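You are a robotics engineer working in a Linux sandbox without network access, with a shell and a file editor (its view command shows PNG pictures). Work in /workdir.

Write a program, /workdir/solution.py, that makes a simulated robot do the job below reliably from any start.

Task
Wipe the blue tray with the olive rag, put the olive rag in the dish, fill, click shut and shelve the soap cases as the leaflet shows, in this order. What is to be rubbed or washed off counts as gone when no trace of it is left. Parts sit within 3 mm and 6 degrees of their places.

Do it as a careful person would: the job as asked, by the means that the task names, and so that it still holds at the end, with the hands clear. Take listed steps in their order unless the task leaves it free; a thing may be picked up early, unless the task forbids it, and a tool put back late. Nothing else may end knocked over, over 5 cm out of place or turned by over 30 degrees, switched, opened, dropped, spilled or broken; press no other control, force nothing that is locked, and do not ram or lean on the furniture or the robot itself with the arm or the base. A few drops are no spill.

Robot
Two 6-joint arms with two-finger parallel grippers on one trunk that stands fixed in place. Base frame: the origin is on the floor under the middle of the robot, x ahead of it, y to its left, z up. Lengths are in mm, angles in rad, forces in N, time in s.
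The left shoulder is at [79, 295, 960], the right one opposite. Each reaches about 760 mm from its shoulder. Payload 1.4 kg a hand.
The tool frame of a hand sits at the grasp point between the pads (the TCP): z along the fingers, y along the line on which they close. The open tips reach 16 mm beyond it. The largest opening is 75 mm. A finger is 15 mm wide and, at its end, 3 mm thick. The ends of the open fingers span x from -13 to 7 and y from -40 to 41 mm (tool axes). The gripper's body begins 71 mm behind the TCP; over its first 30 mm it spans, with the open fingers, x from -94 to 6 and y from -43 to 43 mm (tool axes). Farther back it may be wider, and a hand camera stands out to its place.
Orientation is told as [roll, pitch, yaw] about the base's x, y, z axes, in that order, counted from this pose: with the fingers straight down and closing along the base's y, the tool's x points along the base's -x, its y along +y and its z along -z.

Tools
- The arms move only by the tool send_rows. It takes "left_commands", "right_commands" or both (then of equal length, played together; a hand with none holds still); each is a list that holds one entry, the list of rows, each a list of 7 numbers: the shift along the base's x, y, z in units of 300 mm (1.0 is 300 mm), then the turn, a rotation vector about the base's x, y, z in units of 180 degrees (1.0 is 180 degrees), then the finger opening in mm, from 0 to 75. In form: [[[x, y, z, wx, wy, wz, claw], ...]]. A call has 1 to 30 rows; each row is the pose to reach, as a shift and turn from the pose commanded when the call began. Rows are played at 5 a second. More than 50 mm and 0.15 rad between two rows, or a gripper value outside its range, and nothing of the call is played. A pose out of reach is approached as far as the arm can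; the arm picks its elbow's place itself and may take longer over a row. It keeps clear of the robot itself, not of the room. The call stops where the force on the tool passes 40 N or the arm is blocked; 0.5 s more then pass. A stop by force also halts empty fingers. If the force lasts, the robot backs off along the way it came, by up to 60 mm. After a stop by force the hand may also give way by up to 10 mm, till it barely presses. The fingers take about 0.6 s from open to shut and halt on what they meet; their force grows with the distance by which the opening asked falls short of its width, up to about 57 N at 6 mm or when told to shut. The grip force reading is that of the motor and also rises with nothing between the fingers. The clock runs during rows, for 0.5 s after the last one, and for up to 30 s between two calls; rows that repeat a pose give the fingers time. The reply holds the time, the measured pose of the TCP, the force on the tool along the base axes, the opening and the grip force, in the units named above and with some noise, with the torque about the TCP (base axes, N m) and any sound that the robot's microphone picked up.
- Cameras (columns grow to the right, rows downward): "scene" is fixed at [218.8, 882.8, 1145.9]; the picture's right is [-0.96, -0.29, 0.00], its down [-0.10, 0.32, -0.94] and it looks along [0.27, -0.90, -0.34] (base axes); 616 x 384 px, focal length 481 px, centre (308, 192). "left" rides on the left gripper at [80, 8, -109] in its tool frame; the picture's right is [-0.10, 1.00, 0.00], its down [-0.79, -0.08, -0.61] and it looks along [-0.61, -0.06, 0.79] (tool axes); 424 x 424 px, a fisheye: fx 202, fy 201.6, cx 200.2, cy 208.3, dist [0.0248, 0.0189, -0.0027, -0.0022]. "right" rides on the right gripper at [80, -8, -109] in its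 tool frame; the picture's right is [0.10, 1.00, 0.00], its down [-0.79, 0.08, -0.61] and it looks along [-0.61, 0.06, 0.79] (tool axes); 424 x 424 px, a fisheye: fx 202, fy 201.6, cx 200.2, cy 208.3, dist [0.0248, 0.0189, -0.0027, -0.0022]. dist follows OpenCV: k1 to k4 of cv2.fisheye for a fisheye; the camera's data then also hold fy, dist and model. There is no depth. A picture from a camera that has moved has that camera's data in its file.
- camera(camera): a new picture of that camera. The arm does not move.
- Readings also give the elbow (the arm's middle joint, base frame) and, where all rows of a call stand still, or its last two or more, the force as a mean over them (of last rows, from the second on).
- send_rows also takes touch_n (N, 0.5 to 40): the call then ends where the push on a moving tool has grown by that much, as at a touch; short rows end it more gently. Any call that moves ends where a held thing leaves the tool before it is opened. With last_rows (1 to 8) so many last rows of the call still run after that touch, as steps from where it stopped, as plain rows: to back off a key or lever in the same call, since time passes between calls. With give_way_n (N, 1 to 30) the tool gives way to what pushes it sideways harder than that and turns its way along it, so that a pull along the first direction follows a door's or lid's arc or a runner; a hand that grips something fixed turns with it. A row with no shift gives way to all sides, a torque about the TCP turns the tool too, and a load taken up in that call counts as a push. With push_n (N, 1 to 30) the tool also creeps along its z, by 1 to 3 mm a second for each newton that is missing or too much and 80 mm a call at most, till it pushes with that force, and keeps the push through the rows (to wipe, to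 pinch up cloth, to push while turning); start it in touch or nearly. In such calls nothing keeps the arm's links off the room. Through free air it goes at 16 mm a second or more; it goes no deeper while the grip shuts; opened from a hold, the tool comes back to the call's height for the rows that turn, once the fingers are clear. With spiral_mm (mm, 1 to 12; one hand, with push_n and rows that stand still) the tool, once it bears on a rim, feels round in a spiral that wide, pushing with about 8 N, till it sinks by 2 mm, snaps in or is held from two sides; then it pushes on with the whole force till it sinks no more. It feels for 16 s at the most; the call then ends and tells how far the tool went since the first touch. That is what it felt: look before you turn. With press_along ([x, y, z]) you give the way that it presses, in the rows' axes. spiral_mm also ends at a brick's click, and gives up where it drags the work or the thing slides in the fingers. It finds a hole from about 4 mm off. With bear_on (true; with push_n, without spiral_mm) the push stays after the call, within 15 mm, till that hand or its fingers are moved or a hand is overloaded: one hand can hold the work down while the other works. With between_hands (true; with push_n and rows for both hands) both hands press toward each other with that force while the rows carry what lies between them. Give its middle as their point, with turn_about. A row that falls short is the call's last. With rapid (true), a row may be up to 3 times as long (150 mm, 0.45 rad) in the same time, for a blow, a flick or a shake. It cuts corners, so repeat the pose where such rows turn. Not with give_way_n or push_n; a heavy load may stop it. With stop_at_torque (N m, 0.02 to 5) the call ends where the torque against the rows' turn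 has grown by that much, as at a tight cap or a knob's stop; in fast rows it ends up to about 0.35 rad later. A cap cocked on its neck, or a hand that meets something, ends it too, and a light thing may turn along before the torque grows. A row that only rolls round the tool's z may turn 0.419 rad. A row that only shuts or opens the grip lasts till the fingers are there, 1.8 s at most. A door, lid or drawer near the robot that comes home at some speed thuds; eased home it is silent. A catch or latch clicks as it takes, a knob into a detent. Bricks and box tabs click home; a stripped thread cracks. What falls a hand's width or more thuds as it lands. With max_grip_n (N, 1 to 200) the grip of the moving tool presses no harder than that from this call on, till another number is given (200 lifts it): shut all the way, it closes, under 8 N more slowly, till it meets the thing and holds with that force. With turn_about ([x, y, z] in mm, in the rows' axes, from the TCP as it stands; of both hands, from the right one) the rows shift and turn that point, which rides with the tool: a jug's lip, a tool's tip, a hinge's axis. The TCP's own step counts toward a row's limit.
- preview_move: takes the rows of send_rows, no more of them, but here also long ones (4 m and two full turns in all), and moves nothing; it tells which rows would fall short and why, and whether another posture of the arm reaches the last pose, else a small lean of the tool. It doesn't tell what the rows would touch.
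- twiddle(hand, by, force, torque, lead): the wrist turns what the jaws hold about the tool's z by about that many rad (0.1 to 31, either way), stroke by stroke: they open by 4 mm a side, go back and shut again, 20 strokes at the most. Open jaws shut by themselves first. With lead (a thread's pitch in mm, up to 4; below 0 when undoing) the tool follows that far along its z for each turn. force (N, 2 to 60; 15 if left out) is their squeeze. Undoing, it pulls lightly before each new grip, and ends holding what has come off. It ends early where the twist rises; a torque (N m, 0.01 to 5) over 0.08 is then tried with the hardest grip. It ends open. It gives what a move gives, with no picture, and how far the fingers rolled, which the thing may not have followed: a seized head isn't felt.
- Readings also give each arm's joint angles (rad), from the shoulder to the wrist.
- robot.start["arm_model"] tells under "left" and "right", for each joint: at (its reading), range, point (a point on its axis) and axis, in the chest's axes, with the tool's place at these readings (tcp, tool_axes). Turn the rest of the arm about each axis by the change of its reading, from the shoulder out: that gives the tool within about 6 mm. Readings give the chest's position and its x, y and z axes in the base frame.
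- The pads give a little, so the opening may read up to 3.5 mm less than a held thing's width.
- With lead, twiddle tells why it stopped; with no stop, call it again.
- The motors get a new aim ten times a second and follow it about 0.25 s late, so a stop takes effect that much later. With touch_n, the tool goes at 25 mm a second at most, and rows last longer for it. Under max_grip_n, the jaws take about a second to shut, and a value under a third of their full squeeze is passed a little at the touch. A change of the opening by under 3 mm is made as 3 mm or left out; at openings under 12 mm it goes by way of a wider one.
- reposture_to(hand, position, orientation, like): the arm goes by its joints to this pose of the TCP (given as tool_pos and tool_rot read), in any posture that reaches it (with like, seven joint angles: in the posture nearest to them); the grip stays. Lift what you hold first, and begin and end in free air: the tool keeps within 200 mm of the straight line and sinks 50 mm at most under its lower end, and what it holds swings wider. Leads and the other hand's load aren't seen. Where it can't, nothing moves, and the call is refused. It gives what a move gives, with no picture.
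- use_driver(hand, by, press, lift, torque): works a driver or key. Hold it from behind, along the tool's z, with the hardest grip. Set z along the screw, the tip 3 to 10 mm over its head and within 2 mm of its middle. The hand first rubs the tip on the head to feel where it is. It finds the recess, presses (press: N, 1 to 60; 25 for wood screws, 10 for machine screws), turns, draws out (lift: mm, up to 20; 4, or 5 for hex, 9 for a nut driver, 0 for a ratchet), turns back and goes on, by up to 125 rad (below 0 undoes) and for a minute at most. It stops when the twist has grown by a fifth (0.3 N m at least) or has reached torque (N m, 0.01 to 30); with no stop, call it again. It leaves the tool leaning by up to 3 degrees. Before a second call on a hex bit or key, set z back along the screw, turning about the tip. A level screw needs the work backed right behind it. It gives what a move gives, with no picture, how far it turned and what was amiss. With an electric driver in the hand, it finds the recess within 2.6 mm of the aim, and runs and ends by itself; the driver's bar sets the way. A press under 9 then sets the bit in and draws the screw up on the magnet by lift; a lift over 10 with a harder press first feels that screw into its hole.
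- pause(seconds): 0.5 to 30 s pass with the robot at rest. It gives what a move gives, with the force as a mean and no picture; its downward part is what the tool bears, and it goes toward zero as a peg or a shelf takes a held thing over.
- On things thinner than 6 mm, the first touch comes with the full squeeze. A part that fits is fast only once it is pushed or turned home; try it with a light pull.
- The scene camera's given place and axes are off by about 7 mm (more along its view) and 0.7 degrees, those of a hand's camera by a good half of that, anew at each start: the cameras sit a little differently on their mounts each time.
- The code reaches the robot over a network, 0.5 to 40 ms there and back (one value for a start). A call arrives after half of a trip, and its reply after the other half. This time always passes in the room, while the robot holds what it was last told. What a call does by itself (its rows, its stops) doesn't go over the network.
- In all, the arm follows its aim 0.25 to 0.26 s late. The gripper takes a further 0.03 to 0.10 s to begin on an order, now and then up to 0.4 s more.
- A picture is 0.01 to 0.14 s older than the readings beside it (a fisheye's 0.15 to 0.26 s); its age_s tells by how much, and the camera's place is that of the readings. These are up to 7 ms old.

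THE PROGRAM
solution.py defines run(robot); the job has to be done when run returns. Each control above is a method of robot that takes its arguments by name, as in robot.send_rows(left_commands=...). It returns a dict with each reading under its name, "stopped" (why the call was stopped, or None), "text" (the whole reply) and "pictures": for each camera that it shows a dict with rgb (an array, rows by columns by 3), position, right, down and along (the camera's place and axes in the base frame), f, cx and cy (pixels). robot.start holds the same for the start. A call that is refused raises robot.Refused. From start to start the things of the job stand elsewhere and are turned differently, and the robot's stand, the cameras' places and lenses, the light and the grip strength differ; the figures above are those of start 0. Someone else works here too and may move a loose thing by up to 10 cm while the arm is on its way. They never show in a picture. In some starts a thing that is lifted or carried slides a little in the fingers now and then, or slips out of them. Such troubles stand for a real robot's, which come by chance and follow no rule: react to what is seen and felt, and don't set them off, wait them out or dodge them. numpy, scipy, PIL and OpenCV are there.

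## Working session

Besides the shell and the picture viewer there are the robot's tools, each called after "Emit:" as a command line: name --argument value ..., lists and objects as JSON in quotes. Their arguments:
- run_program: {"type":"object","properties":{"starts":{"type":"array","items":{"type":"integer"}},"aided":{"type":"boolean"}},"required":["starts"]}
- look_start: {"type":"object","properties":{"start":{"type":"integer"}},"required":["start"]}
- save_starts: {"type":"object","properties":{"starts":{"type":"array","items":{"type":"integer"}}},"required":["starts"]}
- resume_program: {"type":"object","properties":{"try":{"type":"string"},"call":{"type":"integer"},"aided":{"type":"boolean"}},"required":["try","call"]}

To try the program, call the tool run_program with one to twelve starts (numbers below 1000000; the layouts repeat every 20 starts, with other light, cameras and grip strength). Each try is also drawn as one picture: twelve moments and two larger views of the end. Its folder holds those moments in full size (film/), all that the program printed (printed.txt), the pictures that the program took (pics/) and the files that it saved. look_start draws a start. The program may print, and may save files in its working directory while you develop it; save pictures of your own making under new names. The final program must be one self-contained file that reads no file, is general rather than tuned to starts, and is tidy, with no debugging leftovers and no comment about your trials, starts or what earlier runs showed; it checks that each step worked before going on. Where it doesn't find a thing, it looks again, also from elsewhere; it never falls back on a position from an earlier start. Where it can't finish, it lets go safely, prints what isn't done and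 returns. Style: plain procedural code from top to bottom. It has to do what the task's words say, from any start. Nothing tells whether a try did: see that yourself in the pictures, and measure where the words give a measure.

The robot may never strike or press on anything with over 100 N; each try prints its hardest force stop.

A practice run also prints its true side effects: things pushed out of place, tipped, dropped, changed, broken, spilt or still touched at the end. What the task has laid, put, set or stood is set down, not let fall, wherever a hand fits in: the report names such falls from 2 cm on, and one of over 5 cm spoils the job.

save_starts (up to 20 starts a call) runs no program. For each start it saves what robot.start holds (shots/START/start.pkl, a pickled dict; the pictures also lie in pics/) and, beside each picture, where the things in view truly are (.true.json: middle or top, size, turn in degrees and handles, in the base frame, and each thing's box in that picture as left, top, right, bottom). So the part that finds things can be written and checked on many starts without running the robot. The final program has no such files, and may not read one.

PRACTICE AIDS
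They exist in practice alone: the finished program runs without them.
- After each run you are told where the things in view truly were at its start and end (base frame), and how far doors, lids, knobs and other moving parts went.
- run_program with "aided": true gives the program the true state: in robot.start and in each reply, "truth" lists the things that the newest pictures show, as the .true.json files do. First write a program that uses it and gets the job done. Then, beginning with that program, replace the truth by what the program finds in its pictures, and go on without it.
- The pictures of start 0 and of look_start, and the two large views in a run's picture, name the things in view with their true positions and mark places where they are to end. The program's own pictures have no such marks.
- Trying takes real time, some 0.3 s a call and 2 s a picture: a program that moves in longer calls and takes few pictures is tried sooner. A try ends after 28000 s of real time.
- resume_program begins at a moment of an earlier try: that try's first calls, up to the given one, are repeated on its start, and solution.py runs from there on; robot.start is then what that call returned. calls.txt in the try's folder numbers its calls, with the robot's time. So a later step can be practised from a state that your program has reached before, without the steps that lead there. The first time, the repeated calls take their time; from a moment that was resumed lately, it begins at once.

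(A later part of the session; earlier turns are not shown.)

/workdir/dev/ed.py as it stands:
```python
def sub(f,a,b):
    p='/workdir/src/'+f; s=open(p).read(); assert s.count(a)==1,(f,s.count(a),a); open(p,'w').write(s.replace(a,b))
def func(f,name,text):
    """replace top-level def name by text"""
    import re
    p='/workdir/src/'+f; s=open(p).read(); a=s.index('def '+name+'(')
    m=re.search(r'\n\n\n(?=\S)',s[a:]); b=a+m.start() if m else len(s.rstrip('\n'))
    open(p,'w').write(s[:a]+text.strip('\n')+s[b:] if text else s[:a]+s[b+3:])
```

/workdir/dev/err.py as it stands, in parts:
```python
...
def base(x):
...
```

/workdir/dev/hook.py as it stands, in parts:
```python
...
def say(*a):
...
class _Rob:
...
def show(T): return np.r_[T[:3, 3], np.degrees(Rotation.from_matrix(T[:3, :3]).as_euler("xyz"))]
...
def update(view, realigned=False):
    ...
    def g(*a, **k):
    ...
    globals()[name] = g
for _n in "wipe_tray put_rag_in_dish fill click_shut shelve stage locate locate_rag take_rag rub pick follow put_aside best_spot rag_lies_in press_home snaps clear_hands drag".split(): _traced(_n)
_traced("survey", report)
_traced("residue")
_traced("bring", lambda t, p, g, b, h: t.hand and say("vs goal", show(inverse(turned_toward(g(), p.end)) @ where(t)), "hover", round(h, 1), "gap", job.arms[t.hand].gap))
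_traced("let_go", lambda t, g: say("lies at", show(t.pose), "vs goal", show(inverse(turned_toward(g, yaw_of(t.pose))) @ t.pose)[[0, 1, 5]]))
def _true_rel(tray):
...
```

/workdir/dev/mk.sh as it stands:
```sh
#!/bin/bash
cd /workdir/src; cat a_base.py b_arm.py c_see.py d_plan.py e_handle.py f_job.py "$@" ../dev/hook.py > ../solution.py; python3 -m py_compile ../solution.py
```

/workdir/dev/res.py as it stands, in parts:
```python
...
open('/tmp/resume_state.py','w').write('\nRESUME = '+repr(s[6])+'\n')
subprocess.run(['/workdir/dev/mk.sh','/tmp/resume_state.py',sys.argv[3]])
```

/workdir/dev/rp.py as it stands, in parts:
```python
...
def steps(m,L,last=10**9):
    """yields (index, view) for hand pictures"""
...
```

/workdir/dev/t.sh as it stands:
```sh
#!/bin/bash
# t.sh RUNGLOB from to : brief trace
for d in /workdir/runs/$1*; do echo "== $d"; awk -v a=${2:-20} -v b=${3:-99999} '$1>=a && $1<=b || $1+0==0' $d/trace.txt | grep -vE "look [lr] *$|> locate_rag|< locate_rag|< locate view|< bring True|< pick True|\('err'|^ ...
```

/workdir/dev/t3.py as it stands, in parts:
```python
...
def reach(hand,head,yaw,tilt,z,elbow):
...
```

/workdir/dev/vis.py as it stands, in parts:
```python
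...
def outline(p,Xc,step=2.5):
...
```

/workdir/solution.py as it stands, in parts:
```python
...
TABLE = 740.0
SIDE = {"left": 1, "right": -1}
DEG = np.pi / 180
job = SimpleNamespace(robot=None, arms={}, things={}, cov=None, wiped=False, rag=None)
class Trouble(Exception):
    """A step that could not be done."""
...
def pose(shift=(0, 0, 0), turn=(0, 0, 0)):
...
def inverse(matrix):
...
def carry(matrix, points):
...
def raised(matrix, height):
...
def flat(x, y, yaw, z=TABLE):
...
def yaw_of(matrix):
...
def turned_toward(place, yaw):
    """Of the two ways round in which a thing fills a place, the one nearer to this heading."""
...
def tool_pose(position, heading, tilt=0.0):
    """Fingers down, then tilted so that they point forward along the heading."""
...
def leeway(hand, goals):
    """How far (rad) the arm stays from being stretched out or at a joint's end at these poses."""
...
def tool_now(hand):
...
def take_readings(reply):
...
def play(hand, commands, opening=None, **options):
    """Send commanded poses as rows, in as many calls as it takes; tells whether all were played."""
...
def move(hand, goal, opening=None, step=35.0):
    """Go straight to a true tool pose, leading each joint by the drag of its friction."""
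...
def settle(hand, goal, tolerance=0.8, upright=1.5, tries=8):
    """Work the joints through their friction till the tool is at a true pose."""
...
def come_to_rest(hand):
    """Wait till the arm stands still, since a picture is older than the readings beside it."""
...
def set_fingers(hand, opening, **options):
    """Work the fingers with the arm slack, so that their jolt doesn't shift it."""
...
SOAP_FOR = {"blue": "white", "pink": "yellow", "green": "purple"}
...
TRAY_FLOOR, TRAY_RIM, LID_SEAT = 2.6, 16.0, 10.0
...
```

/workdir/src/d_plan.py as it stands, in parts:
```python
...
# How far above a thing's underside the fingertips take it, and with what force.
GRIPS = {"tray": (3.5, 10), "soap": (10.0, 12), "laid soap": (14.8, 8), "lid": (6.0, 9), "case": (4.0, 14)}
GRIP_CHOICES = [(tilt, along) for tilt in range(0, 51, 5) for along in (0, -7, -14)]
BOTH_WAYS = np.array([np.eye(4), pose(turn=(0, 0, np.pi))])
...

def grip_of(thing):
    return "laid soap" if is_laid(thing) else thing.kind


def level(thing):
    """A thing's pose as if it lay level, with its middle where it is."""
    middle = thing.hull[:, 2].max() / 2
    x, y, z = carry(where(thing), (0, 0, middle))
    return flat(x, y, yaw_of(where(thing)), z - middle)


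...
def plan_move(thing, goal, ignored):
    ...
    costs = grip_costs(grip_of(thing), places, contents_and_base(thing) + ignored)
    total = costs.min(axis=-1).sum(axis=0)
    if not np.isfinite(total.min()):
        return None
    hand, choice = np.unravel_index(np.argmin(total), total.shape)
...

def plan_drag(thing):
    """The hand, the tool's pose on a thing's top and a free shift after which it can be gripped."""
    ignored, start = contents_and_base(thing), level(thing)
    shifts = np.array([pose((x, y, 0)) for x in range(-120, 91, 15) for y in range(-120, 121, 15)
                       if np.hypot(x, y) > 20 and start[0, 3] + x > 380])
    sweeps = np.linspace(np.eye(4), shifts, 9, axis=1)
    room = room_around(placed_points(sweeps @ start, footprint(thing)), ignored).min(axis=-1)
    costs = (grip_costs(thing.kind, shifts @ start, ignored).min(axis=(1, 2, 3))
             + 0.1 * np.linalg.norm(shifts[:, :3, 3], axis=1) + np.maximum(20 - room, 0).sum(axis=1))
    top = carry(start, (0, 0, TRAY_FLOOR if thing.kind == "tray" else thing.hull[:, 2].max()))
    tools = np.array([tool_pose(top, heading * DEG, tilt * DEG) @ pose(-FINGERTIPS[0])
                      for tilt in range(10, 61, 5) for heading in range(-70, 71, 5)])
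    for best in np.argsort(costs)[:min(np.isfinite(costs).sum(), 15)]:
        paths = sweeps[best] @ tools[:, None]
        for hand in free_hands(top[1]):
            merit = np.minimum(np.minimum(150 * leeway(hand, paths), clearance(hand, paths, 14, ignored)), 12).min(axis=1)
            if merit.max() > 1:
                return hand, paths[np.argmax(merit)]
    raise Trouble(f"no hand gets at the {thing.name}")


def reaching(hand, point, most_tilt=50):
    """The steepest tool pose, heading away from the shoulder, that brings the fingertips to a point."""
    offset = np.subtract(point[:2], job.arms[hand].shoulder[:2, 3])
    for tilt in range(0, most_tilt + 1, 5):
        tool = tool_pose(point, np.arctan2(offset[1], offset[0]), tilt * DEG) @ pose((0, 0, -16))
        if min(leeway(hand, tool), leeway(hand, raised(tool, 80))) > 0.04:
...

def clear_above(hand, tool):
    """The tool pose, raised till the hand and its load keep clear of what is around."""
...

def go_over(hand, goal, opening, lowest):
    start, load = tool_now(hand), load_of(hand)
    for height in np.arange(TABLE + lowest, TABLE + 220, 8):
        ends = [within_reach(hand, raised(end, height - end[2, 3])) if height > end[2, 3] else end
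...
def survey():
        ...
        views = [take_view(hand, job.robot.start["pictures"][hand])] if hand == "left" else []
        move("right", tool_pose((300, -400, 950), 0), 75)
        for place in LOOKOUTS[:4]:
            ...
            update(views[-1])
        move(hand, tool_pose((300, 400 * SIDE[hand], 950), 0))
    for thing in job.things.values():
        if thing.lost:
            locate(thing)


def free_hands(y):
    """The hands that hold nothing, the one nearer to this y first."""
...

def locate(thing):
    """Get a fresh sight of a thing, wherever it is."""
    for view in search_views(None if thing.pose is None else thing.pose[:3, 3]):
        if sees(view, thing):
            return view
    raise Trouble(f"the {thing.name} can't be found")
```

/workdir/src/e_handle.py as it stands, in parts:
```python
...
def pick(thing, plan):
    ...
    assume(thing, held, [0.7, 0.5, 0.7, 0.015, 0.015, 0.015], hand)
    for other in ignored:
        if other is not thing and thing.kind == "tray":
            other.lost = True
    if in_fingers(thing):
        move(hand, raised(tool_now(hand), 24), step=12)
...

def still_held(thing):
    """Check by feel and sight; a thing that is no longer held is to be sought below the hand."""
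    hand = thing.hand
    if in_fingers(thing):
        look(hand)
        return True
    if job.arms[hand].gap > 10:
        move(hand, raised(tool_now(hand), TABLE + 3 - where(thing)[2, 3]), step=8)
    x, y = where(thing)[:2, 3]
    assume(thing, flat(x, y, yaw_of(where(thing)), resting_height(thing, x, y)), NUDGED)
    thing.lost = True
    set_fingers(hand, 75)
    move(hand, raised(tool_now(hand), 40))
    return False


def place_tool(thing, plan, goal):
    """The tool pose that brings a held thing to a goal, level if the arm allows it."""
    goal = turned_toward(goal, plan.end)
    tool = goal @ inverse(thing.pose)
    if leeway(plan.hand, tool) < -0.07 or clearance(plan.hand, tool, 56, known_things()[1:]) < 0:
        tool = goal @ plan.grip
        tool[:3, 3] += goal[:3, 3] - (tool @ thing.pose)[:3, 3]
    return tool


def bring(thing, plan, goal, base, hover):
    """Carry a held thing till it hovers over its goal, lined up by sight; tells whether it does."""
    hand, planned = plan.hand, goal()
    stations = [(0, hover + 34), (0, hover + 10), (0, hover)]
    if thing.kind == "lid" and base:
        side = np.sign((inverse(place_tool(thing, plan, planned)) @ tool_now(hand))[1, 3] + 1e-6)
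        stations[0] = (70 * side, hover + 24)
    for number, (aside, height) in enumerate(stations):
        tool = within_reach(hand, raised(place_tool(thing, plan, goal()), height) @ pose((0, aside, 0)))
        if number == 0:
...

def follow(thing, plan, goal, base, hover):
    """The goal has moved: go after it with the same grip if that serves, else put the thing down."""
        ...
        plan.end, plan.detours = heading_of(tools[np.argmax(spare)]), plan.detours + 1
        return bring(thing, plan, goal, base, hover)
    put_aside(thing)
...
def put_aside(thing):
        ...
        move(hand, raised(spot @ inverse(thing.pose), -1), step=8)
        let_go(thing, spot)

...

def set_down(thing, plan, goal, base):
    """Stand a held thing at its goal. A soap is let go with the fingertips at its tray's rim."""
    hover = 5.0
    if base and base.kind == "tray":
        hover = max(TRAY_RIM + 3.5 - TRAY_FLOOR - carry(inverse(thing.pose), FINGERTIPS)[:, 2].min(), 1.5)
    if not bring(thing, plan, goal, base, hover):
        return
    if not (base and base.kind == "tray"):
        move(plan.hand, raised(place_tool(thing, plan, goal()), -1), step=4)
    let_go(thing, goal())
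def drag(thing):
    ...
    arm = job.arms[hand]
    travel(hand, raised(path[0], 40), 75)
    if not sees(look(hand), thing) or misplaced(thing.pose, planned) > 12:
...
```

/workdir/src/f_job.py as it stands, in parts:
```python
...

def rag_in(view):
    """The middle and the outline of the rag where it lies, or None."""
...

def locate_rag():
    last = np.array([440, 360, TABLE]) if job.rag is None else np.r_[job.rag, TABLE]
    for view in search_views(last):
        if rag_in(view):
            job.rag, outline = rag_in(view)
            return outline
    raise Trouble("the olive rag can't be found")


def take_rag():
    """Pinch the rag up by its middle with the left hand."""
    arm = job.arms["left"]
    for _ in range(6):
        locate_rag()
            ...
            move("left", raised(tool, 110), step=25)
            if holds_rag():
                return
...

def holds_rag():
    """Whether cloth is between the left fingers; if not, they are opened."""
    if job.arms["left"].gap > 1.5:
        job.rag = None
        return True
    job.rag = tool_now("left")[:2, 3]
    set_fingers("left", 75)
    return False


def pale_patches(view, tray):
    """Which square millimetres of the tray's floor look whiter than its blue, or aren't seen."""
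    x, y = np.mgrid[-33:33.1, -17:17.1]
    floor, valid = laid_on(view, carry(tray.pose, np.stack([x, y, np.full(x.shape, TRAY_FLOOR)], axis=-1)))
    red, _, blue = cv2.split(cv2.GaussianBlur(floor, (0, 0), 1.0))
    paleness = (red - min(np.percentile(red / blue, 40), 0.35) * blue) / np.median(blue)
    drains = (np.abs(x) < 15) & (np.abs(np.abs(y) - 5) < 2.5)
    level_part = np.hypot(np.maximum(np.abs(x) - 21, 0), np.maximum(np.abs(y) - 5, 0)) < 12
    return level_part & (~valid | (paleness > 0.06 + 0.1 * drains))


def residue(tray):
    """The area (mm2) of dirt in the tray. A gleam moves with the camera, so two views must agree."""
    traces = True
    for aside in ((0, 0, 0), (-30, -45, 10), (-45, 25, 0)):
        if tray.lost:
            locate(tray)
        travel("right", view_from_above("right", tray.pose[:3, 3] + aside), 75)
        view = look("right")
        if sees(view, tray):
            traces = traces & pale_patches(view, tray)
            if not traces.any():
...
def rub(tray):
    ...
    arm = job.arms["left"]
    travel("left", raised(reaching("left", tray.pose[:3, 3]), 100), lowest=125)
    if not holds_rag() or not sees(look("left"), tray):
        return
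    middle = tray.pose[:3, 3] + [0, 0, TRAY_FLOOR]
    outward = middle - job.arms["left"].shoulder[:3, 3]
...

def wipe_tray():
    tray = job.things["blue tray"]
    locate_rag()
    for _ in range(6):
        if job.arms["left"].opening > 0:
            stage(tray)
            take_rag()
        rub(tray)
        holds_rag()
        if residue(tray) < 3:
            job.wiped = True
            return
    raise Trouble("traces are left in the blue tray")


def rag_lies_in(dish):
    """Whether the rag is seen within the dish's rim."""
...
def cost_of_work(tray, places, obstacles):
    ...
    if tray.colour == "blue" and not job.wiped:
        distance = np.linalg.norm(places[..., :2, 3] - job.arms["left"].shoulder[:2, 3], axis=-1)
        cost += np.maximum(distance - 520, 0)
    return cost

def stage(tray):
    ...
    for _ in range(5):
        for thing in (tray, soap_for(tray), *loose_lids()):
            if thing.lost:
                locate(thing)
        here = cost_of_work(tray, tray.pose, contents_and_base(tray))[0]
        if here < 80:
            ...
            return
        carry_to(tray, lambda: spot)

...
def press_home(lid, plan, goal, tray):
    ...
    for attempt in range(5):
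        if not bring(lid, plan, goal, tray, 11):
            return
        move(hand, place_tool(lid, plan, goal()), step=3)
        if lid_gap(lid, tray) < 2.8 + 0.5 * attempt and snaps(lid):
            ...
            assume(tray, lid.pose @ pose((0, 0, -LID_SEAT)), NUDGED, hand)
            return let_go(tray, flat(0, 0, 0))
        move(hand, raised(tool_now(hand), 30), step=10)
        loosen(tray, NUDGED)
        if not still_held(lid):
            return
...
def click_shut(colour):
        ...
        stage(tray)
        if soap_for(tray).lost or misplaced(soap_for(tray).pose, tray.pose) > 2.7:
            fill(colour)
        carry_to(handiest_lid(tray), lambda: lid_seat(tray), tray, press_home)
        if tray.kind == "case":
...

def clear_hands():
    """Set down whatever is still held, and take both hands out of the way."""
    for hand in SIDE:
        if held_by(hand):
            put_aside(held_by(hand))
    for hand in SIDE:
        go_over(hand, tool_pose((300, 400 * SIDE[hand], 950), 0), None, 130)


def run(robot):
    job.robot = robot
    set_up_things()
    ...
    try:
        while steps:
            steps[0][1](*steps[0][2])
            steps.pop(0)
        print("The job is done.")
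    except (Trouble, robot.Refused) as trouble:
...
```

```bash
cd /workdir; cp -r src src_bak4; cd dev; cat > /tmp/e1.py <<'EOF'
import sys; sys.path.insert(0,'/workdir/dev')
from ed import *
# ---- planning
sub('d_plan.py','''GRIPS = {"tray": (3.5, 10), "soap": (10.0, 12), "laid soap": (14.8, 8), "lid": (6.0, 9), "case": (4.0, 14)}''',
'''GRIPS = {"tray": (3.5, 10), "soap": (10.0, 12), "laid soap": (14.8, 8), "lid": (6.0, 9),
         "case": (4.0, 14), "cornered case": (20.5, 14)}''')
func('d_plan.py','grip_of','''
def grip_of(thing):
    if thing.kind == "case" and np.isinf(grip_costs("case", level(thing), [thing])).all():
        return "cornered case"
    return "laid soap" if is_laid(thing) else thing.kind
''')
sub('d_plan.py','return flat(x, y, yaw_of(where(thing)), z - middle)','return flat(x, y, yaw_of(where(thing)), max(z - middle, TABLE))')
func('d_plan.py','plan_drag','''
def plan_drag(thing):
    """The hand, and its tool's path on a thing's top, that shift it to where it can be gripped."""
    ignored, start = contents_and_base(thing), turned_toward(level(thing), 0)
    x, y = start[:2, 3]
    shifts = np.array([pose((ahead, aside, 0)) for ahead in range(-120, 91, 15) for aside in range(-120, 121, 15)
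                       if np.hypot(ahead, aside) > 20 and x + ahead > 380
                       and resting_height(thing, x + ahead - 20, y + aside) == resting_height(thing, x, y)])
    sweeps = np.linspace(np.eye(4), shifts, 9, axis=1)
    room = room_around(placed_points(sweeps @ raised(start, 10), footprint(thing)), ignored).min(axis=-1)
    costs = (grip_costs(thing.kind, shifts @ start, ignored).min(axis=(1, 2, 3))
             + 0.1 * np.linalg.norm(shifts[:, :3, 3], axis=1) + 3 * np.maximum(10 - room, 0).sum(axis=1))
    costs[room.min(axis=1) < np.minimum(room[:, 0], 3) - 0.5] = np.inf
    top = carry(start, (-14, 0, TRAY_FLOOR if thing.kind == "tray" else thing.hull[:, 2].max()))
    for tilt in range(10, 61, 5):
        tools = np.array([tool_pose(top, heading * DEG, tilt * DEG) @ pose(-FINGERTIPS[0])
                          for heading in range(-70, 71, 5)])
        for choice in np.argsort(costs)[:min(np.isfinite(costs).sum(), 10)]:
            paths = sweeps[choice] @ tools[:, None]
            for hand in free_hands(y):
                spare = leeway(hand, paths) + (0.04 if tilt >= 35 else -0.02)
                merit = np.minimum(150 * spare, clearance(hand, paths, 14, ignored)).min(axis=1)
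                if merit.max() > 1:
                    return hand, paths[np.argmax(merit)]
    raise Trouble(f"no hand gets at the {thing.name}")
''')
func('d_plan.py','clear_above','''
def clear_above(hand, tool, room=14):
    """The tool pose, raised till the hand and its load keep clear of what is around."""
    while clearance(hand, tool, job.arms[hand].gap, (), load_of(hand)) < room:
        tool = raised(tool, 4)
    return tool
''')
func('d_plan.py','locate','''
def locate(thing):
    """Get a fresh sight of a thing, wherever it is; a large one is looked at from higher up."""
    last = None if thing.pose is None else raised(thing.pose, max(thing.hull.max() - 60, 0))[:3, 3]
    for view in search_views(last):
        if sees(view, thing):
            return view
        thing.fallen = last is not None and thing.kind in WIDTH
    raise Trouble(f"the {thing.name} can't be found")
''')
# ---- handling
sub('e_handle.py','''    for other in ignored:
        if other is not thing and thing.kind == "tray":
            other.lost = True
''','''    thing.fallen = False
    for other in ignored:
        if other is not thing and thing.kind == "tray":
            other.lost = True
''')
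func('e_handle.py','still_held','''
def still_held(thing):
    """Check by feel and sight; a thing that is no longer held is to be sought below the hand."""
    hand, arm = thing.hand, job.arms[thing.hand]
    view = take_view(hand)
    if in_fingers(thing):
        update(view)
        return True
    take_readings(job.robot.pause(seconds=2))
    place = resting_place(thing)
    if arm.gap > 10:
        lowered = raised(tool_now(hand), place[2, 3] + 3 - where(thing)[2, 3])
        move(hand, min(tool_now(hand), clear_above(hand, lowered, 2), key=lambda tool: tool[2, 3]), step=8)
    assume(thing, place, NUDGED)
    thing.lost = thing.fallen = True
    set_fingers(hand, max(arm.gap, WIDTH[thing.kind]) + 12)
    move(hand, within_reach(hand, raised(tool_now(hand), 40)))
    return False


def resting_place(thing):
    """Where a held thing comes to stand if it is let go."""
    x, y = where(thing)[:2, 3]
    return flat(x, y, yaw_of(where(thing)), resting_height(thing, x, y))
''')
func('e_handle.py','place_tool','''
def place_tool(thing, plan, goal):
    """The tool pose that brings a held thing to a goal, and levels it where that is needed and possible."""
    goal = turned_toward(goal, plan.end)
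    tool = goal @ inverse(thing.pose)
    loose_things = known_things(but=[job.things["shelf"]])
    if thing.kind == "soap" or leeway(plan.hand, tool) < -0.07 or clearance(plan.hand, tool, 56, loose_things) < 0:
        tool = goal @ plan.grip
        tool[:3, 3] += goal[:3, 3] - (tool @ thing.pose)[:3, 3]
    return tool


def hover_tool(thing, plan, goal, base):
    """The tool pose for lining a held thing up over its goal; the fingers stay above a tray's rim."""
    tool = place_tool(thing, plan, goal)
    if base and thing.kind == "soap":
        return raised(tool, max(TABLE + TRAY_RIM + 3.5 - carry(tool, FINGERTIPS)[:, 2].min(), 1.5))
    return raised(tool, 11 if base and thing.kind == "lid" else 5)
''')
func('e_handle.py','bring','''
def bring(thing, plan, goal, base):
    """Carry a held thing till it hovers over its goal, lined up by sight; tells whether it does."""
    hand, planned = plan.hand, goal()
    stations = [(0, 34), (0, 10), (0, 0)]
    if thing.kind == "lid" and base:
        side = np.sign((inverse(place_tool(thing, plan, planned)) @ tool_now(hand))[1, 3] + 1e-6)
        stations[0] = (70 * side, 24)
    for number, (aside, height) in enumerate(stations):
        tool = within_reach(hand, raised(hover_tool(thing, plan, goal(), base), height) @ pose((0, aside, 0)))
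        if number == 0:
            travel(hand, clear_above(hand, tool))
        else:
            move(hand, tool, step=12)
        if not still_held(thing):
            return False
        if base and base.lost or np.linalg.norm(goal()[:3, 3] - planned[:3, 3]) > 15:
            return follow(thing, plan, goal, base)
    for _ in range(3 if base else 0):
        settle(hand, hover_tool(thing, plan, goal(), base), 0.65, 2)
        if not still_held(thing):
            return False
        if misplaced(where(thing), goal()) < 1:
            break
    return True
''')
sub('e_handle.py','def follow(thing, plan, goal, base, hover):','def follow(thing, plan, goal, base):')
sub('e_handle.py','return bring(thing, plan, goal, base, hover)','return bring(thing, plan, goal, base)')
sub('e_handle.py','        let_go(thing, spot)','        let_go(thing)')
func('e_handle.py','let_go','''
def let_go(thing):
    """Open the fingers, a crack at first, and draw the hand back for a look at the thing."""
    hand, arm, place = thing.hand, job.arms[thing.hand], resting_place(thing)
    for _ in range(3):
        set_fingers(hand, arm.gap + 3.2)
        play(hand, [arm.command] * 2, WIDTH[thing.kind] + 12)
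        if arm.gap > arm.opening - 5:
            break
        set_fingers(hand, 0)
        move(hand, raised(tool_now(hand), 4))
    assume(thing, place, NUDGED / 3)
    move(hand, raised(tool_now(hand), 50), WIDTH[thing.kind] + 12, step=12)
    look(hand)
''')
func('e_handle.py','set_down','''
def set_down(thing, plan, goal, base):
    """Stand a held thing at its goal. A soap is let go with the fingertips at its tray's rim."""
    if not bring(thing, plan, goal, base):
        return
    if not (base and base.kind == "tray"):
        move(plan.hand, raised(place_tool(thing, plan, goal()), -1), step=4)
    let_go(thing)
''')
sub('e_handle.py','travel(hand, raised(path[0], 40), 75)','travel(hand, within_reach(hand, raised(path[0], 40)), 75)')
func('e_handle.py','carry_to','''
def move_to_free_spot(thing, cost_from_there):
    """One try at taking a thing to the free spot that is best for what comes next."""
    spot, cost = best_spot(thing, cost_from_there)
    plan = plan_move(thing, spot, []) if np.isfinite(cost) else None
    if plan is None:
        drag(thing)
    elif pick(thing, plan):
        set_down(thing, plan, lambda: spot, None)


def carry_to(thing, goal, base=None, put=set_down):
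    """One try at taking a thing to a goal, or to a spot from which a single grip gets it there."""
    locate_if_lost(thing, base or thing)
    ignored = contents_and_base(base) if base and base.kind != "shelf" else []
    plan = plan_move(thing, goal(), ignored)
    if plan is None:
        move_to_free_spot(thing, lambda spots, obstacles: route_costs(
            thing.kind, spots, goal(), obstacles and obstacles + ignored))
    elif pick(thing, plan):
        put(thing, plan, goal, base)
    for _ in range(4 if thing.name in job.things else 0):
        locate_if_lost(thing)
        if lies_well(thing):
            break
        move_to_free_spot(thing, lambda spots, obstacles: 0)
''')
sub('d_plan.py','''    raise Trouble(f"the {thing.name} can't be found")
''','''    raise Trouble(f"the {thing.name} can't be found")


def locate_if_lost(*things):
    for thing in things:
        if thing.lost:
            locate(thing)
''')
sub('d_plan.py','''    for thing in job.things.values():
        if thing.lost:
            locate(thing)


def free''','''    locate_if_lost(*job.things.values())


def free''')
# ---- job
sub('f_job.py','''        for thing in (tray, soap_for(tray), *loose_lids()):
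            if thing.lost:
                locate(thing)
''','''        locate_if_lost(tray, soap_for(tray), *loose_lids())
''')
sub('f_job.py','''        if not bring(lid, plan, goal, tray, 11):
            return
''','''        if not bring(lid, plan, goal, tray):
            return
        if lid.lost:
            break
''')
sub('f_job.py','''            return let_go(tray, flat(0, 0, 0))
''','''            let_go(tray)
            return
''')
func('f_job.py','take_rag','''
def pinch_for(outline):
    """The tool pose and opening that pinch the rag nearest to its middle, with no thing under the spot."""
    offsets = sorted(np.mgrid[-72:73:4, -72:73:4].reshape(2, -1).T, key=np.linalg.norm)
    for x, y in job.rag + offsets:
        if cv2.pointPolygonTest(outline, (x, y), True) < 15:
            continue
        hollows = [thing for thing in known_things() if thing.kind in HOLLOW
                   and np.all(np.abs(carry(inverse(thing.pose), (x, y, TABLE))[:2]) < HOLLOW[thing.kind])]
        opening = 30 if any(thing.kind == "tray" for thing in hollows) else 45
        tool = reaching("left", (x, y, TABLE + TRAY_FLOOR * len(hollows)))
        if clearance("left", tool, opening, hollows) > 3:
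            return tool, opening
    return reaching("left", (*job.rag, TABLE + 20)), 30


def take_rag():
    """Pinch the rag up with the left hand."""
    arm = job.arms["left"]
    for _ in range(6):
        tool, opening = pinch_for(locate_rag())
        travel("left", raised(tool, 70), opening)
        for height in (30, None):
            found = rag_in(look("left"))
            if not found or np.linalg.norm(found[0] - job.rag) > 35:
                break
            if height:
                move("left", raised(tool, height))
        else:
            move("left", raised(tool, 6), step=12)
            play("left", [raised(arm.command, -depth) for depth in (8, 16, 21, 21)])
            play("left", [arm.command] * 3, 0, max_grip_n=40)
            move("left", raised(tool, 110), step=25)
            if holds_rag():
                return
        move("left", raised(tool, 110), 75)
    raise Trouble("the olive rag can't be picked up")
''')
sub('f_job.py','''def rag_in(view):''','''# Half the length and width of the part of a floor that the fingers can work on.
HOLLOW = {"tray": (18, 5), "dish": (55, 40)}


def rag_in(view):''')
func('f_job.py','holds_rag','''
def holds_rag():
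    """Whether cloth is between the left fingers; if not, they are opened."""
    come_to_rest("left")
    if job.arms["left"].gap > 1.5:
        job.rag = None
        return True
    job.rag = tool_now("left")[:2, 3]
    set_fingers("left", 75)
    return False


def bring_rag_over(thing):
    """Sight a thing from beside it, as the hanging rag hides what is below, then go over it."""
    locate_if_lost(thing)
    near_side = np.sign(tool_now("left")[1, 3] - thing.pose[1, 3] + 1e-6)
    for side in (near_side, -near_side):
        travel("left", raised(reaching("left", thing.pose[:3, 3] + (0, 110 * side, 0)), 110), lowest=125)
        if not holds_rag():
            return False
        if sees(look("left"), thing):
            break
    sighted = thing.pose
    travel("left", raised(reaching("left", sighted[:3, 3]), 105), lowest=125)
    if not holds_rag():
        return False
    view = look("left")
    if thing.name not in view.shares and thing.kind == "tray" and spots_for(view, thing, TABLE):
        thing.lost = True
    return not thing.lost and misplaced(thing.pose, sighted) < 12
''')
sub('f_job.py','''    travel("left", raised(reaching("left", tray.pose[:3, 3]), 100), lowest=125)
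    if not holds_rag() or not sees(look("left"), tray):
        return
''','')
func('f_job.py','wipe_tray','''
def wipe_tray():
    tray = job.things["blue tray"]
    locate_rag()
    for _ in range(8):
        if "left" in free_hands():
            stage(tray)
            take_rag()
        if not bring_rag_over(tray):
            continue
        rub(tray)
        if holds_rag() and residue(tray) < 3:
            job.wiped = True
            return
    raise Trouble("traces are left in the blue tray")
''')
func('f_job.py','put_rag_in_dish','''
def lay_rag_in(dish):
    """Lower the held rag into the dish and let it go."""
    tool = reaching("left", dish.pose[:3, 3] + [4, 0, 14], 55)
    tool = raised(tool, max(6 - clearance("left", tool, 45, [dish]), 0))
    travel("left", raised(tool, 90), lowest=125)
    if holds_rag():
        move("left", tool, step=12)
        set_fingers("left", 50)
        move("left", raised(tool, 80), step=15)
        job.rag = dish.pose[:2, 3]


def put_rag_in_dish():
    dish = job.things["dish"]
    for _ in range(8):
        if "left" in free_hands():
            if rag_lies_in(dish):
                job.rag = None
                return
            take_rag()
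        if bring_rag_over(dish):
            lay_rag_in(dish)
    raise Trouble("the olive rag doesn't lie in the dish")
''')
sub('d_plan.py','def free_hands(y):','def free_hands(y=0):')
func('f_job.py','fill','''
def fill(colour, tolerance=1.7):
    tray = job.things[colour + " tray"]
    for attempt in range(10):
        if soap_offset(tray) < min(tolerance + 0.15 * attempt, 2.7):
            return
        if not is_laid(soap_for(tray)):
            stage(tray)
        carry_to(soap_for(tray), lambda: raised(tray.pose, TRAY_FLOOR), tray)
    raise Trouble(f"the soap doesn't lie in the middle of the {colour} tray")
''')
sub('f_job.py','''        if soap_for(tray).lost or misplaced(soap_for(tray).pose, tray.pose) > 2.7:
            fill(colour)
''','''        fill(colour, 2.3)
''')
func('f_job.py','shelve','''
def shelve(colour, tolerance=1.4):
    case = job.things[colour + " tray"]
    for attempt in range(10):
        if shelf_offset(case) < min(tolerance + 0.15 * attempt, 2.6):
            return
        carry_to(case, lambda: shelf_place(colour), job.things["shelf"])
    raise Trouble(f"the {colour} case isn't in its place on the shelf")


def check_result():
    """Look at everything once more, and put back what has been shifted since."""
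    put_rag_in_dish()
    for colour in SOAP_FOR:
        shelve(colour, 2.2)
''')
func('f_job.py','clear_hands','''
def clear_hands():
    """Set down whatever is still held, and take both hands out of the way."""
    for hand in SIDE:
        if held_by(hand):
            put_aside(held_by(hand))
    if "left" not in free_hands():
        lay_rag_in(job.things["dish"])
    for hand in SIDE:
        park(hand)
''')
func('d_plan.py','travel','''
def parking_pose(hand):
    return tool_pose((300, 400 * SIDE[hand], 950), 0)


def park(hand):
    if SIDE[hand] * tool_now(hand)[1, 3] < 330 or tool_now(hand)[0, 3] > 350:
        go_over(hand, parking_pose(hand), None, 130)


def travel(hand, goal, opening=None, lowest=45):
    """Take the other hand out of the way, then go to a tool pose."""
    park("left" if hand == "right" else "right")
    return go_over(hand, goal, opening, lowest)
''')
sub('d_plan.py','''def go_over(hand, goal, opening, lowest):
''','''def go_over(hand, goal, opening, lowest):
    """Go to a tool pose, just high enough to pass over whatever stands in the way."""
''')
sub('d_plan.py','move("right", tool_pose((300, -400, 950), 0), 75)','move("right", parking_pose("right"), 75)')
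sub('d_plan.py','move(hand, tool_pose((300, 400 * SIDE[hand], 950), 0))','move(hand, parking_pose(hand))')
EOF
python3 /tmp/e1.py
python3 - <<'EOF'
p='/workdir/dev/hook.py'; s=open(p).read()
s=s.replace('''lambda t, p, g, b, h: t.hand and say("vs goal", show(inverse(turned_toward(g(), p.end)) @ where(t)), "hover", round(h, 1), "gap"''','''lambda t, p, g, b: t.hand and say("vs goal", show(inverse(turned_toward(g(), p.end)) @ where(t)), "gap"''')
s=s.replace('''lambda t, g: say("lies at", show(t.pose), "vs goal", show(inverse(turned_toward(g, yaw_of(t.pose))) @ t.pose)[[0, 1, 5]]))''','''lambda t: say("lies at", show(t.pose)))''')
s=s.replace('clear_hands drag"','clear_hands drag bring_rag_over lay_rag_in move_to_free_spot check_result"')
open(p,'w').write(s)
EOF
./mk.sh; python3 -m pyflakes ../solution.py 2>/dev/null | head; ls ../runs/016_start2; cat ../runs/016_start2/printed.txt | cut -c1-600
```

```text
calls.txt
film
film.png
floor0075.npy
log.pkl
ov0004.jpg
ov0007.jpg
ov0010.jpg
ov0013.jpg
ov0018.jpg
ov0021.jpg
ov0024.jpg
ov0027.jpg
ov0032.jpg
ov0035.jpg
ov0038.jpg
ov0042.jpg
ov0050.jpg
ov0072.jpg
ov0075.jpg
ov0081.jpg
ov0089.jpg
ov0092.jpg
ov0096.jpg
ov0099.jpg
ov0102.jpg
ov0107.jpg
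ov0111.jpg
ov0114.jpg
ov0117.jpg
ov0119.jpg
ov0125.jpg
ov0128.jpg
ov0133.jpg
ov0136.jpg
ov0139.jpg
ov0144.jpg
ov0147.jpg
ov0150.jpg
ov0153.jpg
ov0160.jpg
ov0165.jpg
ov0168.jpg
ov0171.jpg
ov0177.jpg
ov0183.jpg
ov0186.jpg
ov0189.jpg
ov0191.jpg
ov0195.jpg
ov0200.jpg
ov0206.jpg
ov0211.jpg
ov0214.jpg
ov0217.jpg
ov0220.jpg
ov0226.jpg
ov0230.jpg
ov0233.jpg
ov0236.jpg
ov0239.jpg
ov0245.jpg
ov0248.jpg
ov0251.jpg
ov0254.jpg
ov0257.jpg
ov0262.jpg
ov0265.jpg
ov0268.jpg
ov0271.jpg
ov0278.jpg
ov0283.jpg
ov0289.jpg
ov0292.jpg
ov0296.jpg
ov0299.jpg
ov0302.jpg
ov0315.jpg
ov0321.jpg
ov0324.jpg
ov0327.jpg
ov0337.jpg
ov0347.jpg
ov0357.jpg
ov0370.jpg
ov0375.jpg
ov0380.jpg
ov0385.jpg
ov0388.jpg
ov0391.jpg
ov0394.jpg
ov0397.jpg
ov0400.jpg
ov0403.jpg
ov0408.jpg
ov0412.jpg
ov0415.jpg
ov0418.jpg
ov0425.jpg
ov0428.jpg
ov0431.jpg
ov0434.jpg
ov0441.jpg
ov0445.jpg
ov0448.jpg
ov0451.jpg
ov0454.jpg
ov0460.jpg
ov0463.jpg
ov0468.jpg
ov0471.jpg
ov0475.jpg
ov0478.jpg
ov0483.jpg
ov0487.jpg
ov0490.jpg
ov0493.jpg
ov0496.jpg
ov0502.jpg
ov0505.jpg
ov0508.jpg
ov0511.jpg
ov0514.jpg
ov0519.jpg
ov0522.jpg
ov0525.jpg
ov0528.jpg
ov0531.jpg
ov0535.jpg
ov0547.jpg
ov0550.jpg
ov0553.jpg
ov0556.jpg
ov0562.jpg
ov0566.jpg
ov0569.jpg
ov0572.jpg
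ov0576.jpg
ov0580.jpg
ov0584.jpg
ov0596.jpg
ov0601.jpg
ov0607.jpg
ov0610.jpg
ov0613.jpg
ov0626.jpg
ov0631.jpg
ov0634.jpg
ov0637.jpg
ov0645.jpg
ov0649.jpg
ov0660.jpg
ov0666.jpg
ov0669.jpg
ov0672.jpg
ov0680.jpg
ov0684.jpg
ov0687.jpg
ov0690.jpg
ov0700.jpg
ov0710.jpg
ov0720.jpg
ov0727.jpg
ov0730.jpg
ov0734.jpg
ov0737.jpg
ov0740.jpg
ov0745.jpg
ov0749.jpg
ov0752.jpg
ov0755.jpg
ov0765.jpg
ov0775.jpg
ov0785.jpg
ov0792.jpg
ov0795.jpg
ov0798.jpg
ov0801.jpg
ov0804.jpg
ov0809.jpg
ov0813.jpg
ov0816.jpg
ov0819.jpg
ov0829.jpg
ov0839.jpg
ov0842.jpg
ov0849.jpg
ov0852.jpg
ov0855.jpg
ov0858.jpg
ov0861.jpg
ov0868.jpg
ov0871.jpg
ov0874.jpg
ov0877.jpg
ov0887.jpg
ov0892.jpg
ov0899.jpg
ov0903.jpg
ov0906.jpg
ov0909.jpg
ov0912.jpg
ov0918.jpg
ov0922.jpg
ov0925.jpg
ov0928.jpg
ov0938.jpg
ov0943.jpg
ov0950.jpg
ov0953.jpg
ov0956.jpg
ov0959.jpg
ov0962.jpg
ov0967.jpg
ov0971.jpg
ov0974.jpg
ov0977.jpg
ov0980.jpg
ov0986.jpg
ov0993.jpg
ov0996.jpg
ov1001.jpg
ov1004.jpg
ov1007.jpg
ov1012.jpg
ov1016.jpg
ov1019.jpg
ov1022.jpg
ov1032.jpg
ov1042.jpg
ov1052.jpg
ov1059.jpg
ov1062.jpg
ov1065.jpg
ov1068.jpg
ov1071.jpg
ov1076.jpg
ov1080.jpg
ov1083.jpg
ov1086.jpg
ov1094.jpg
ov1101.jpg
ov1104.jpg
ov1107.jpg
ov1110.jpg
ov1113.jpg
ov1118.jpg
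ov1122.jpg
ov1125.jpg
ov1128.jpg
ov1138.jpg
ov1147.jpg
ov1154.jpg
ov1157.jpg
ov1160.jpg
ov1163.jpg
ov1166.jpg
ov1173.jpg
ov1177.jpg
ov1180.jpg
ov1183.jpg
ov1192.jpg
ov1196.jpg
ov1203.jpg
ov1206.jpg
ov1209.jpg
ov1212.jpg
ov1215.jpg
ov1221.jpg
ov1224.jpg
ov1227.jpg
ov1230.jpg
ov1237.jpg
ov1244.jpg
ov1247.jpg
ov1250.jpg
ov1253.jpg
ov1256.jpg
ov1261.jpg
ov1267.jpg
ov1270.jpg
ov1273.jpg
ov1283.jpg
ov1293.jpg
ov1304.jpg
ov1311.jpg
ov1314.jpg
pics
printed.txt
solution.py
states.pkl
trace.txt
The job is done.
```

```bash
cd /workdir/dev; cat > /tmp/e2.py <<'EOF'
import sys; sys.path.insert(0,'/workdir/dev')
from ed import *
func('f_job.py','locate_rag','''
def locate_rag():
    """Seek the rag and look at it from above; gives its outline."""
    for _ in range(3):
        last = None if job.rag is None else np.r_[job.rag, TABLE]
        found = next(filter(None, map(rag_in, search_views(last))), None)
        if not found:
            raise Trouble("the olive rag can't be found")
        job.rag, outline = found
        if last is not None and np.linalg.norm(job.rag - last[:2]) < 40:
            break
    return outline
''')
sub('f_job.py','''                job.rag = None
                return
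            take_rag()''','''                return
            take_rag()''')
func('f_job.py','wipe_tray','''
def too_far_to_wipe(places):
    """By how much (mm) these places lie beyond the left hand's easy reach."""
    return np.maximum(np.linalg.norm(places[..., :2, 3] - job.arms["left"].shoulder[:2, 3], axis=-1) - 520, 0)


def wipe_tray():
    tray = job.things["blue tray"]
    locate_rag()
    stage(tray)
    for _ in range(8):
        if "left" in free_hands():
            take_rag()
        if too_far_to_wipe(tray.pose) > 90:
            stage(tray)
        if not bring_rag_over(tray):
            continue
        rub(tray)
        if holds_rag() and residue(tray) < 3:
            job.wiped = True
            return
    raise Trouble("traces are left in the blue tray")
''')
sub('f_job.py','''        distance = np.linalg.norm(places[..., :2, 3] - job.arms["left"].shoulder[:2, 3], axis=-1)
        cost += np.maximum(distance - 520, 0)
''','''        cost += too_far_to_wipe(places)
''')
sub('d_plan.py','''    total = costs.min(axis=-1).sum(axis=0)
''','''    total = costs.min(axis=-1).sum(axis=0)
    total[[hand not in free_hands() for hand in SIDE]] = np.inf
''')
sub('f_job.py','''    try:
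        while steps:
            steps[0][1](*steps[0][2])
''','''    steps.append(("check the result", check_result, ()))
    try:
        while steps:
            _, step, arguments = steps[0]
            step(*arguments)
''')
EOF
python3 /tmp/e2.py; ./mk.sh; df -h /workdir | tail -1; du -sh ../runs
```

```text
/dev/vda        252G  3.4G   78G   5% /
1.9G	../runs
```

Emit:
run_program --starts '[3,11]' --aided true

```text
start 3: the program ran to its end; ended at 389 s after 345 calls; force stops 0; side effects: none; picture: runs/018_start3/film.png
truly, at the start (base frame, mm): olive rag middle [372.0, 436.0, 745.0], its own corners [[430.0, 518.0, 742.0], [437.0, 370.0, 745.0], [405.0, 362.0, 741.0], [417.0, 506.0, 756.0]], 54% lying open; blue tray middle [394.0, 49.0, 748.0], turned -100.0 degrees; dish top [635.0, 442.0, 744.0], turned -79.0 degrees; white guest soap middle [650.0, -244.0, 750.0], turned -103.0 degrees; pink tray middle [427.0, 161.0, 748.0], turned -86.0 degrees; yellow guest soap middle [537.0, -211.0, 750.0], turned -95.0 degrees; green tray middle [435.0, 313.0, 748.0], turned -66.0 degrees; purple guest soap middle [649.0, -124.0, 750.0], turned -82.0 degrees; patterned lid middle [419.0, -46.0, 752.0], turned -85.0 degrees; patterned lid middle [399.0, -150.0, 752.0], turned -60.0 degrees; patterned lid middle [415.0, -247.0, 752.0], turned -81.0 degrees
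truly, at the end (base frame, mm): olive rag middle [708.0, 64.0, 756.0], its own corners [[777.0, 69.0, 808.0], [713.0, -20.0, 746.0], [675.0, 1.0, 750.0], [762.0, 74.0, 792.0]], 41% lying open; blue tray middle [401.0, 46.0, 748.0], turned -118.0 degrees; dish top [635.0, 442.0, 744.0], turned -79.0 degrees; white guest soap middle [650.0, -244.0, 750.0], turned -103.0 degrees; pink tray middle [427.0, 161.0, 748.0], turned -86.0 degrees; yellow guest soap middle [537.0, -211.0, 750.0], turned -95.0 degrees; green tray middle [435.0, 313.0, 748.0], turned -66.0 degrees; purple guest soap middle [649.0, -124.0, 750.0], turned -82.0 degrees; patterned lid middle [419.0, -46.0, 752.0], turned -85.0 degrees; patterned lid middle [399.0, -150.0, 752.0], turned -60.0 degrees; patterned lid middle [415.0, -247.0, 752.0], turned -81.0 degrees; enamel dish middle [635.0, 442.0, 754.0], turned -79.0 degrees
Stopped: the olive rag can't be picked up. Not done: put the olive rag in the dish; fill the blue case; fill the pink case; fill the green case; click the blue case shut; click the pink case shut; click the green case shut; shelve the blue case; shelve the pink case; shelve the green case; check the result.

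start 11: the program ran to its end; ended at 759 s after 646 calls; force stops 0; side effects: none; picture: runs/018_start11/film.png
truly, at the start (base frame, mm): olive rag middle [466.0, 374.0, 745.0], its own corners [[536.0, 447.0, 742.0], [521.0, 300.0, 745.0], [488.0, 296.0, 741.0], [521.0, 437.0, 756.0]], 54% lying open; blue tray middle [469.0, 32.0, 748.0], turned -98.0 degrees; dish top [656.0, 344.0, 744.0], turned -105.0 degrees; white guest soap middle [606.0, -340.0, 750.0], turned -74.0 degrees; pink tray middle [424.0, 138.0, 748.0], turned -94.0 degrees; yellow guest soap middle [522.0, -405.0, 750.0], turned -90.0 degrees; green tray middle [417.0, 234.0, 748.0], turned -62.0 degrees; purple guest soap middle [605.0, -268.0, 750.0], turned -93.0 degrees; patterned lid middle [404.0, -132.0, 752.0], turned -99.0 degrees; patterned lid middle [385.0, -220.0, 752.0], turned -88.0 degrees; patterned lid middle [494.0, -227.0, 752.0], turned -102.0 degrees
truly, at the end (base frame, mm): olive rag middle [667.0, 345.0, 750.0], its own corners [[747.0, 405.0, 746.0], [717.0, 273.0, 749.0], [682.0, 272.0, 746.0], [730.0, 394.0, 753.0]], 52% lying open; blue tray middle [439.0, 64.0, 748.0], turned -106.0 degrees; dish top [656.0, 344.0, 744.0], turned -105.0 degrees; pink tray middle [418.0, -43.0, 748.0], turned -106.0 degrees; green tray middle [371.0, 91.0, 748.0], turned -22.0 degrees; purple guest soap middle [372.0, 92.0, 753.0], turned -22.0 degrees; patterned lid middle [439.0, 64.0, 762.0], turned -106.0 degrees; patterned lid middle [418.0, -43.0, 762.0], turned -105.0 degrees; patterned lid middle [483.0, -136.0, 752.0], turned -31.0 degrees; enamel dish middle [656.0, 344.0, 754.0], turned -105.0 degrees
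Stopped: the green tray can't be found. Not done: click the green case shut; shelve the blue case; shelve the pink case; shelve the green case; check the result.
```

```bash
cd /workdir; python3 dev/dig.py 018 | cut -c1-1800; dev/t.sh 018_start3 28 200 | head -50
```

```text
018_start3 rag res0 <112 send_rows None ['left hand out of reach, approached as far as th> <118 send_rows None ['left hand out of reach, approached as far as th> <120 send_rows None ['left hand out of reach, approached as far as th> <125 send_rows None ['left hand out of reach, approached as far as th> <127 send_rows None ['left hand out of reach, approached as far as th> <143 send_rows None ['left hand out of reach, approached as far as th> <148 send_rows None ['left hand out of reach, approached as far as th> <150 send_rows None ['left hand out of reach, approached as far as th> <155 send_rows None ['left hand out of reach, approached as far as th> <157 send_rows None ['left hand out of reach, approached as far as th> <162 send_rows None ['left hand out of reach, approached as far as th> <166 send_rows None ['left hand out of reach, approached as far as th> <170 send_rows None ['left hand out of reach, approached as far as th> rag <191 send_rows None ['left hand out of reach, approached as far as th> <195 send_rows None ['left hand out of reach, approached as far as th> <199 send_rows None ['left hand out of reach, approached as far as th> <203 send_rows None ['left hand out of reach, approached as far as th> <208 send_rows None ['left hand out of reach, approached as far as th> <218 send_rows None ['left hand out of reach, approached as far as th> <222 send_rows None ['left hand out of reach, approached as far as th> <227 send_rows None ['left hand out of reach, approached as far as th> <231 send_rows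 None ['left hand out of reach, approached as far as th> <237 send_rows None ['left hand out of reach, approached as far as th> <246 send_rows None ['left hand out of reach, approached as far as th> <250 send_rows None ['left hand out of reach, approached as far as th> <
018_start11 rag res0 |FIb s- ws:R20 s(0.0,0.0) |FIp s- pt:L10 ys:R10 s(2.2,-0.4) |FIg s- gt:L10 ps:R20 s(3.6,-0.2) ps:L10 s(1.7,1.0) ps:L10 s(0.9,0.5) |CLb |FIb s(0.0,0.0) l1:R20 g5.8 g6.6 g1.5 !17N |CLp |FIp s(2.2,-0.5) l3:R10 g1.6 !11N |CLg |FIg s(0.9,0.5) l2:R10 <563 send_rows None ["right hand out of reach, approached as far as t> FOLLOW@570 J@574:blue tr(-47,19,0,p0) J@574:purple (1,19,-3,p0) PUT_ASIDE@577 DROP@588 end@646 cpu47
== /workdir/runs/018_start3
 28 > locate dish
 31 look r LOST dish 
 34 look r JUMP dish:[ 13.6 8. 0. 0. 0. -14.7]
 34 shelf [564.8 85.9 740. -0. 0. 7.2] 
 34 > wipe_tray
 51 > stage blue tray
 51 > take_rag
 66 > bring_rag_over blue tray
 74 < bring_rag_over True
 74 > rub blue tray
 92 > residue blue tray
 97 look r LOST dish JUMP blue tray:[ 7.4 -0. -0. -0. -0. -17.2]
 100 look r LOST dish 
 103 look r LOST dish 
 103 < residue 0
 103 > put_rag_in_dish
 103 > bring_rag_over dish
 103 > locate dish
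 106 look r lid1:0.79 LOST dish 
 112 REPLY send_rows None ['left hand out of reach, approached as far as the arm can: row 1 (row 1: the arm is stretched; short by 10.0 mm and 0.0 rad)'] [-1.4, 0.3, 1.3] [1.0, 0.0, -0.1]
 116 look l LOST dish 
 118 REPLY send_rows None ['left hand out of reach, approached as far as the arm can: row 2 (row 2: the arm is stretched; short by 10.0 mm and 0.017 rad)'] [-2.7, 1.0, 0.3] [0.7, 0.5, 0.0]
 120 REPLY send_rows None ['left hand out of reach, approached as far as the arm can: row 1 (row 1: the arm is stretched; short by 19.0 mm and 0.017 rad)'] [-1.2, 0.3, 0.2] [0.6, 0.7, 0.2]
 124 look l purpl:0.55 white:0.50 LOST dish 
 125 REPLY send_rows None ['left hand out of reach, approached as far as the arm can: row 1 (row 1: the arm is stretched; short by 16.0 mm and 0.035 rad)'] [0.0, 0.3, 0.7] [1.3, -0.1, -0.7]
 127 REPLY send_rows None ['left hand out of reach, approached as far as the arm can: row 1 (row 1: the arm is stretched; short by 23.0 mm and 0.017 rad)'] [0.1, 0.5, -0.6] [0.4, 0.4, -0.4]
 132 look l purpl:0.48 white:0.50 LOST dish 
 132 < bring_rag_over False
 132 > bring_rag_over dish
 132 > locate dish
 137 look r lid1:0.74 LOST dish 
 143 REPLY send_rows None ['left hand out of reach, approached as far as the arm can: row 1 (row 1: the arm is stretched; short by 9.0 mm and 0.0 rad)'] [-1.2, 1.0, 0.4] [0.1, -0.2, 0.3]
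 148 REPLY send_rows None ['left hand out of reach, approached as far as the arm can: row 1 (row 1: the arm is stretched; short by 12.0 mm and 0.017 rad)'] [-2.3, 0.9, 0.4] [0.9, 0.1, -0.1]
 150 REPLY send_rows None ['left hand out of reach, approached as far as the arm can: row 1 (row 1: the arm is stretched; short by 19.0 mm and 0.017 rad)'] [-0.5, 0.6, 0.4] [0.3, -0.2, 0.2]
 154 look l dish:0.46 LOST purple soap 
 155 REPLY send_rows None ['left hand out of reach, approached as far as the arm can: row 1 (row 1: the arm is stretched; short by 8.0 mm and 0.017 rad)'] [-1.2, -0.2, 2.0] [1.0, 0.4, -0.3]
 157 REPLY send_rows None ['left hand out of reach, approached as far as the arm can: row 1 (row 1: the arm is stretched; short by 25.0 mm and 0.035 rad)'] [-0.3, 1.1, -0.1] [0.4, 0.5, -0.4]
 161 look l dish:0.53 LOST purple soap 
 161 < bring_rag_over True
 161 > lay_rag_in dish
 162 REPLY send_rows None ['left hand out of reach, approached as far as the arm can: row 1 (row 1: the arm is stretched; short by 20.0 mm and 0.017 rad)'] [-0.8, 0.2, 1.0] [0.2, 0.1, 0.2]
 166 REPLY send_rows None ['left hand out of reach, approached as far as the arm can: row 2 (row 2: the arm is stretched; short by 12.0 mm and 0.017 rad)'] [-1.6, -0.3, 0.9] [0.3, -0.8, -0.1
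 170 REPLY send_rows None ['left hand out of reach, approached as far as the arm can: row 1 (row 1: the arm is stretched; short by 9.0 mm and 0.017 rad)'] [1.1, 0.9, -0.1] [0.6, 0.6, -0.1]
 171 > rag_lies_in dish
 171 > locate dish
 179 < rag_lies_in False
 179 > take_rag
 191 REPLY send_rows None ['left hand out of reach, approached as far as the arm can: row 3 (row 3: the arm is stretched; short by 7.0 mm and 0.0 rad)'] [-0.9, 0.7, 0.3] [1.6, 0.8, -0.1]
 194 look l dish:0.53 LOST purple soap 
```

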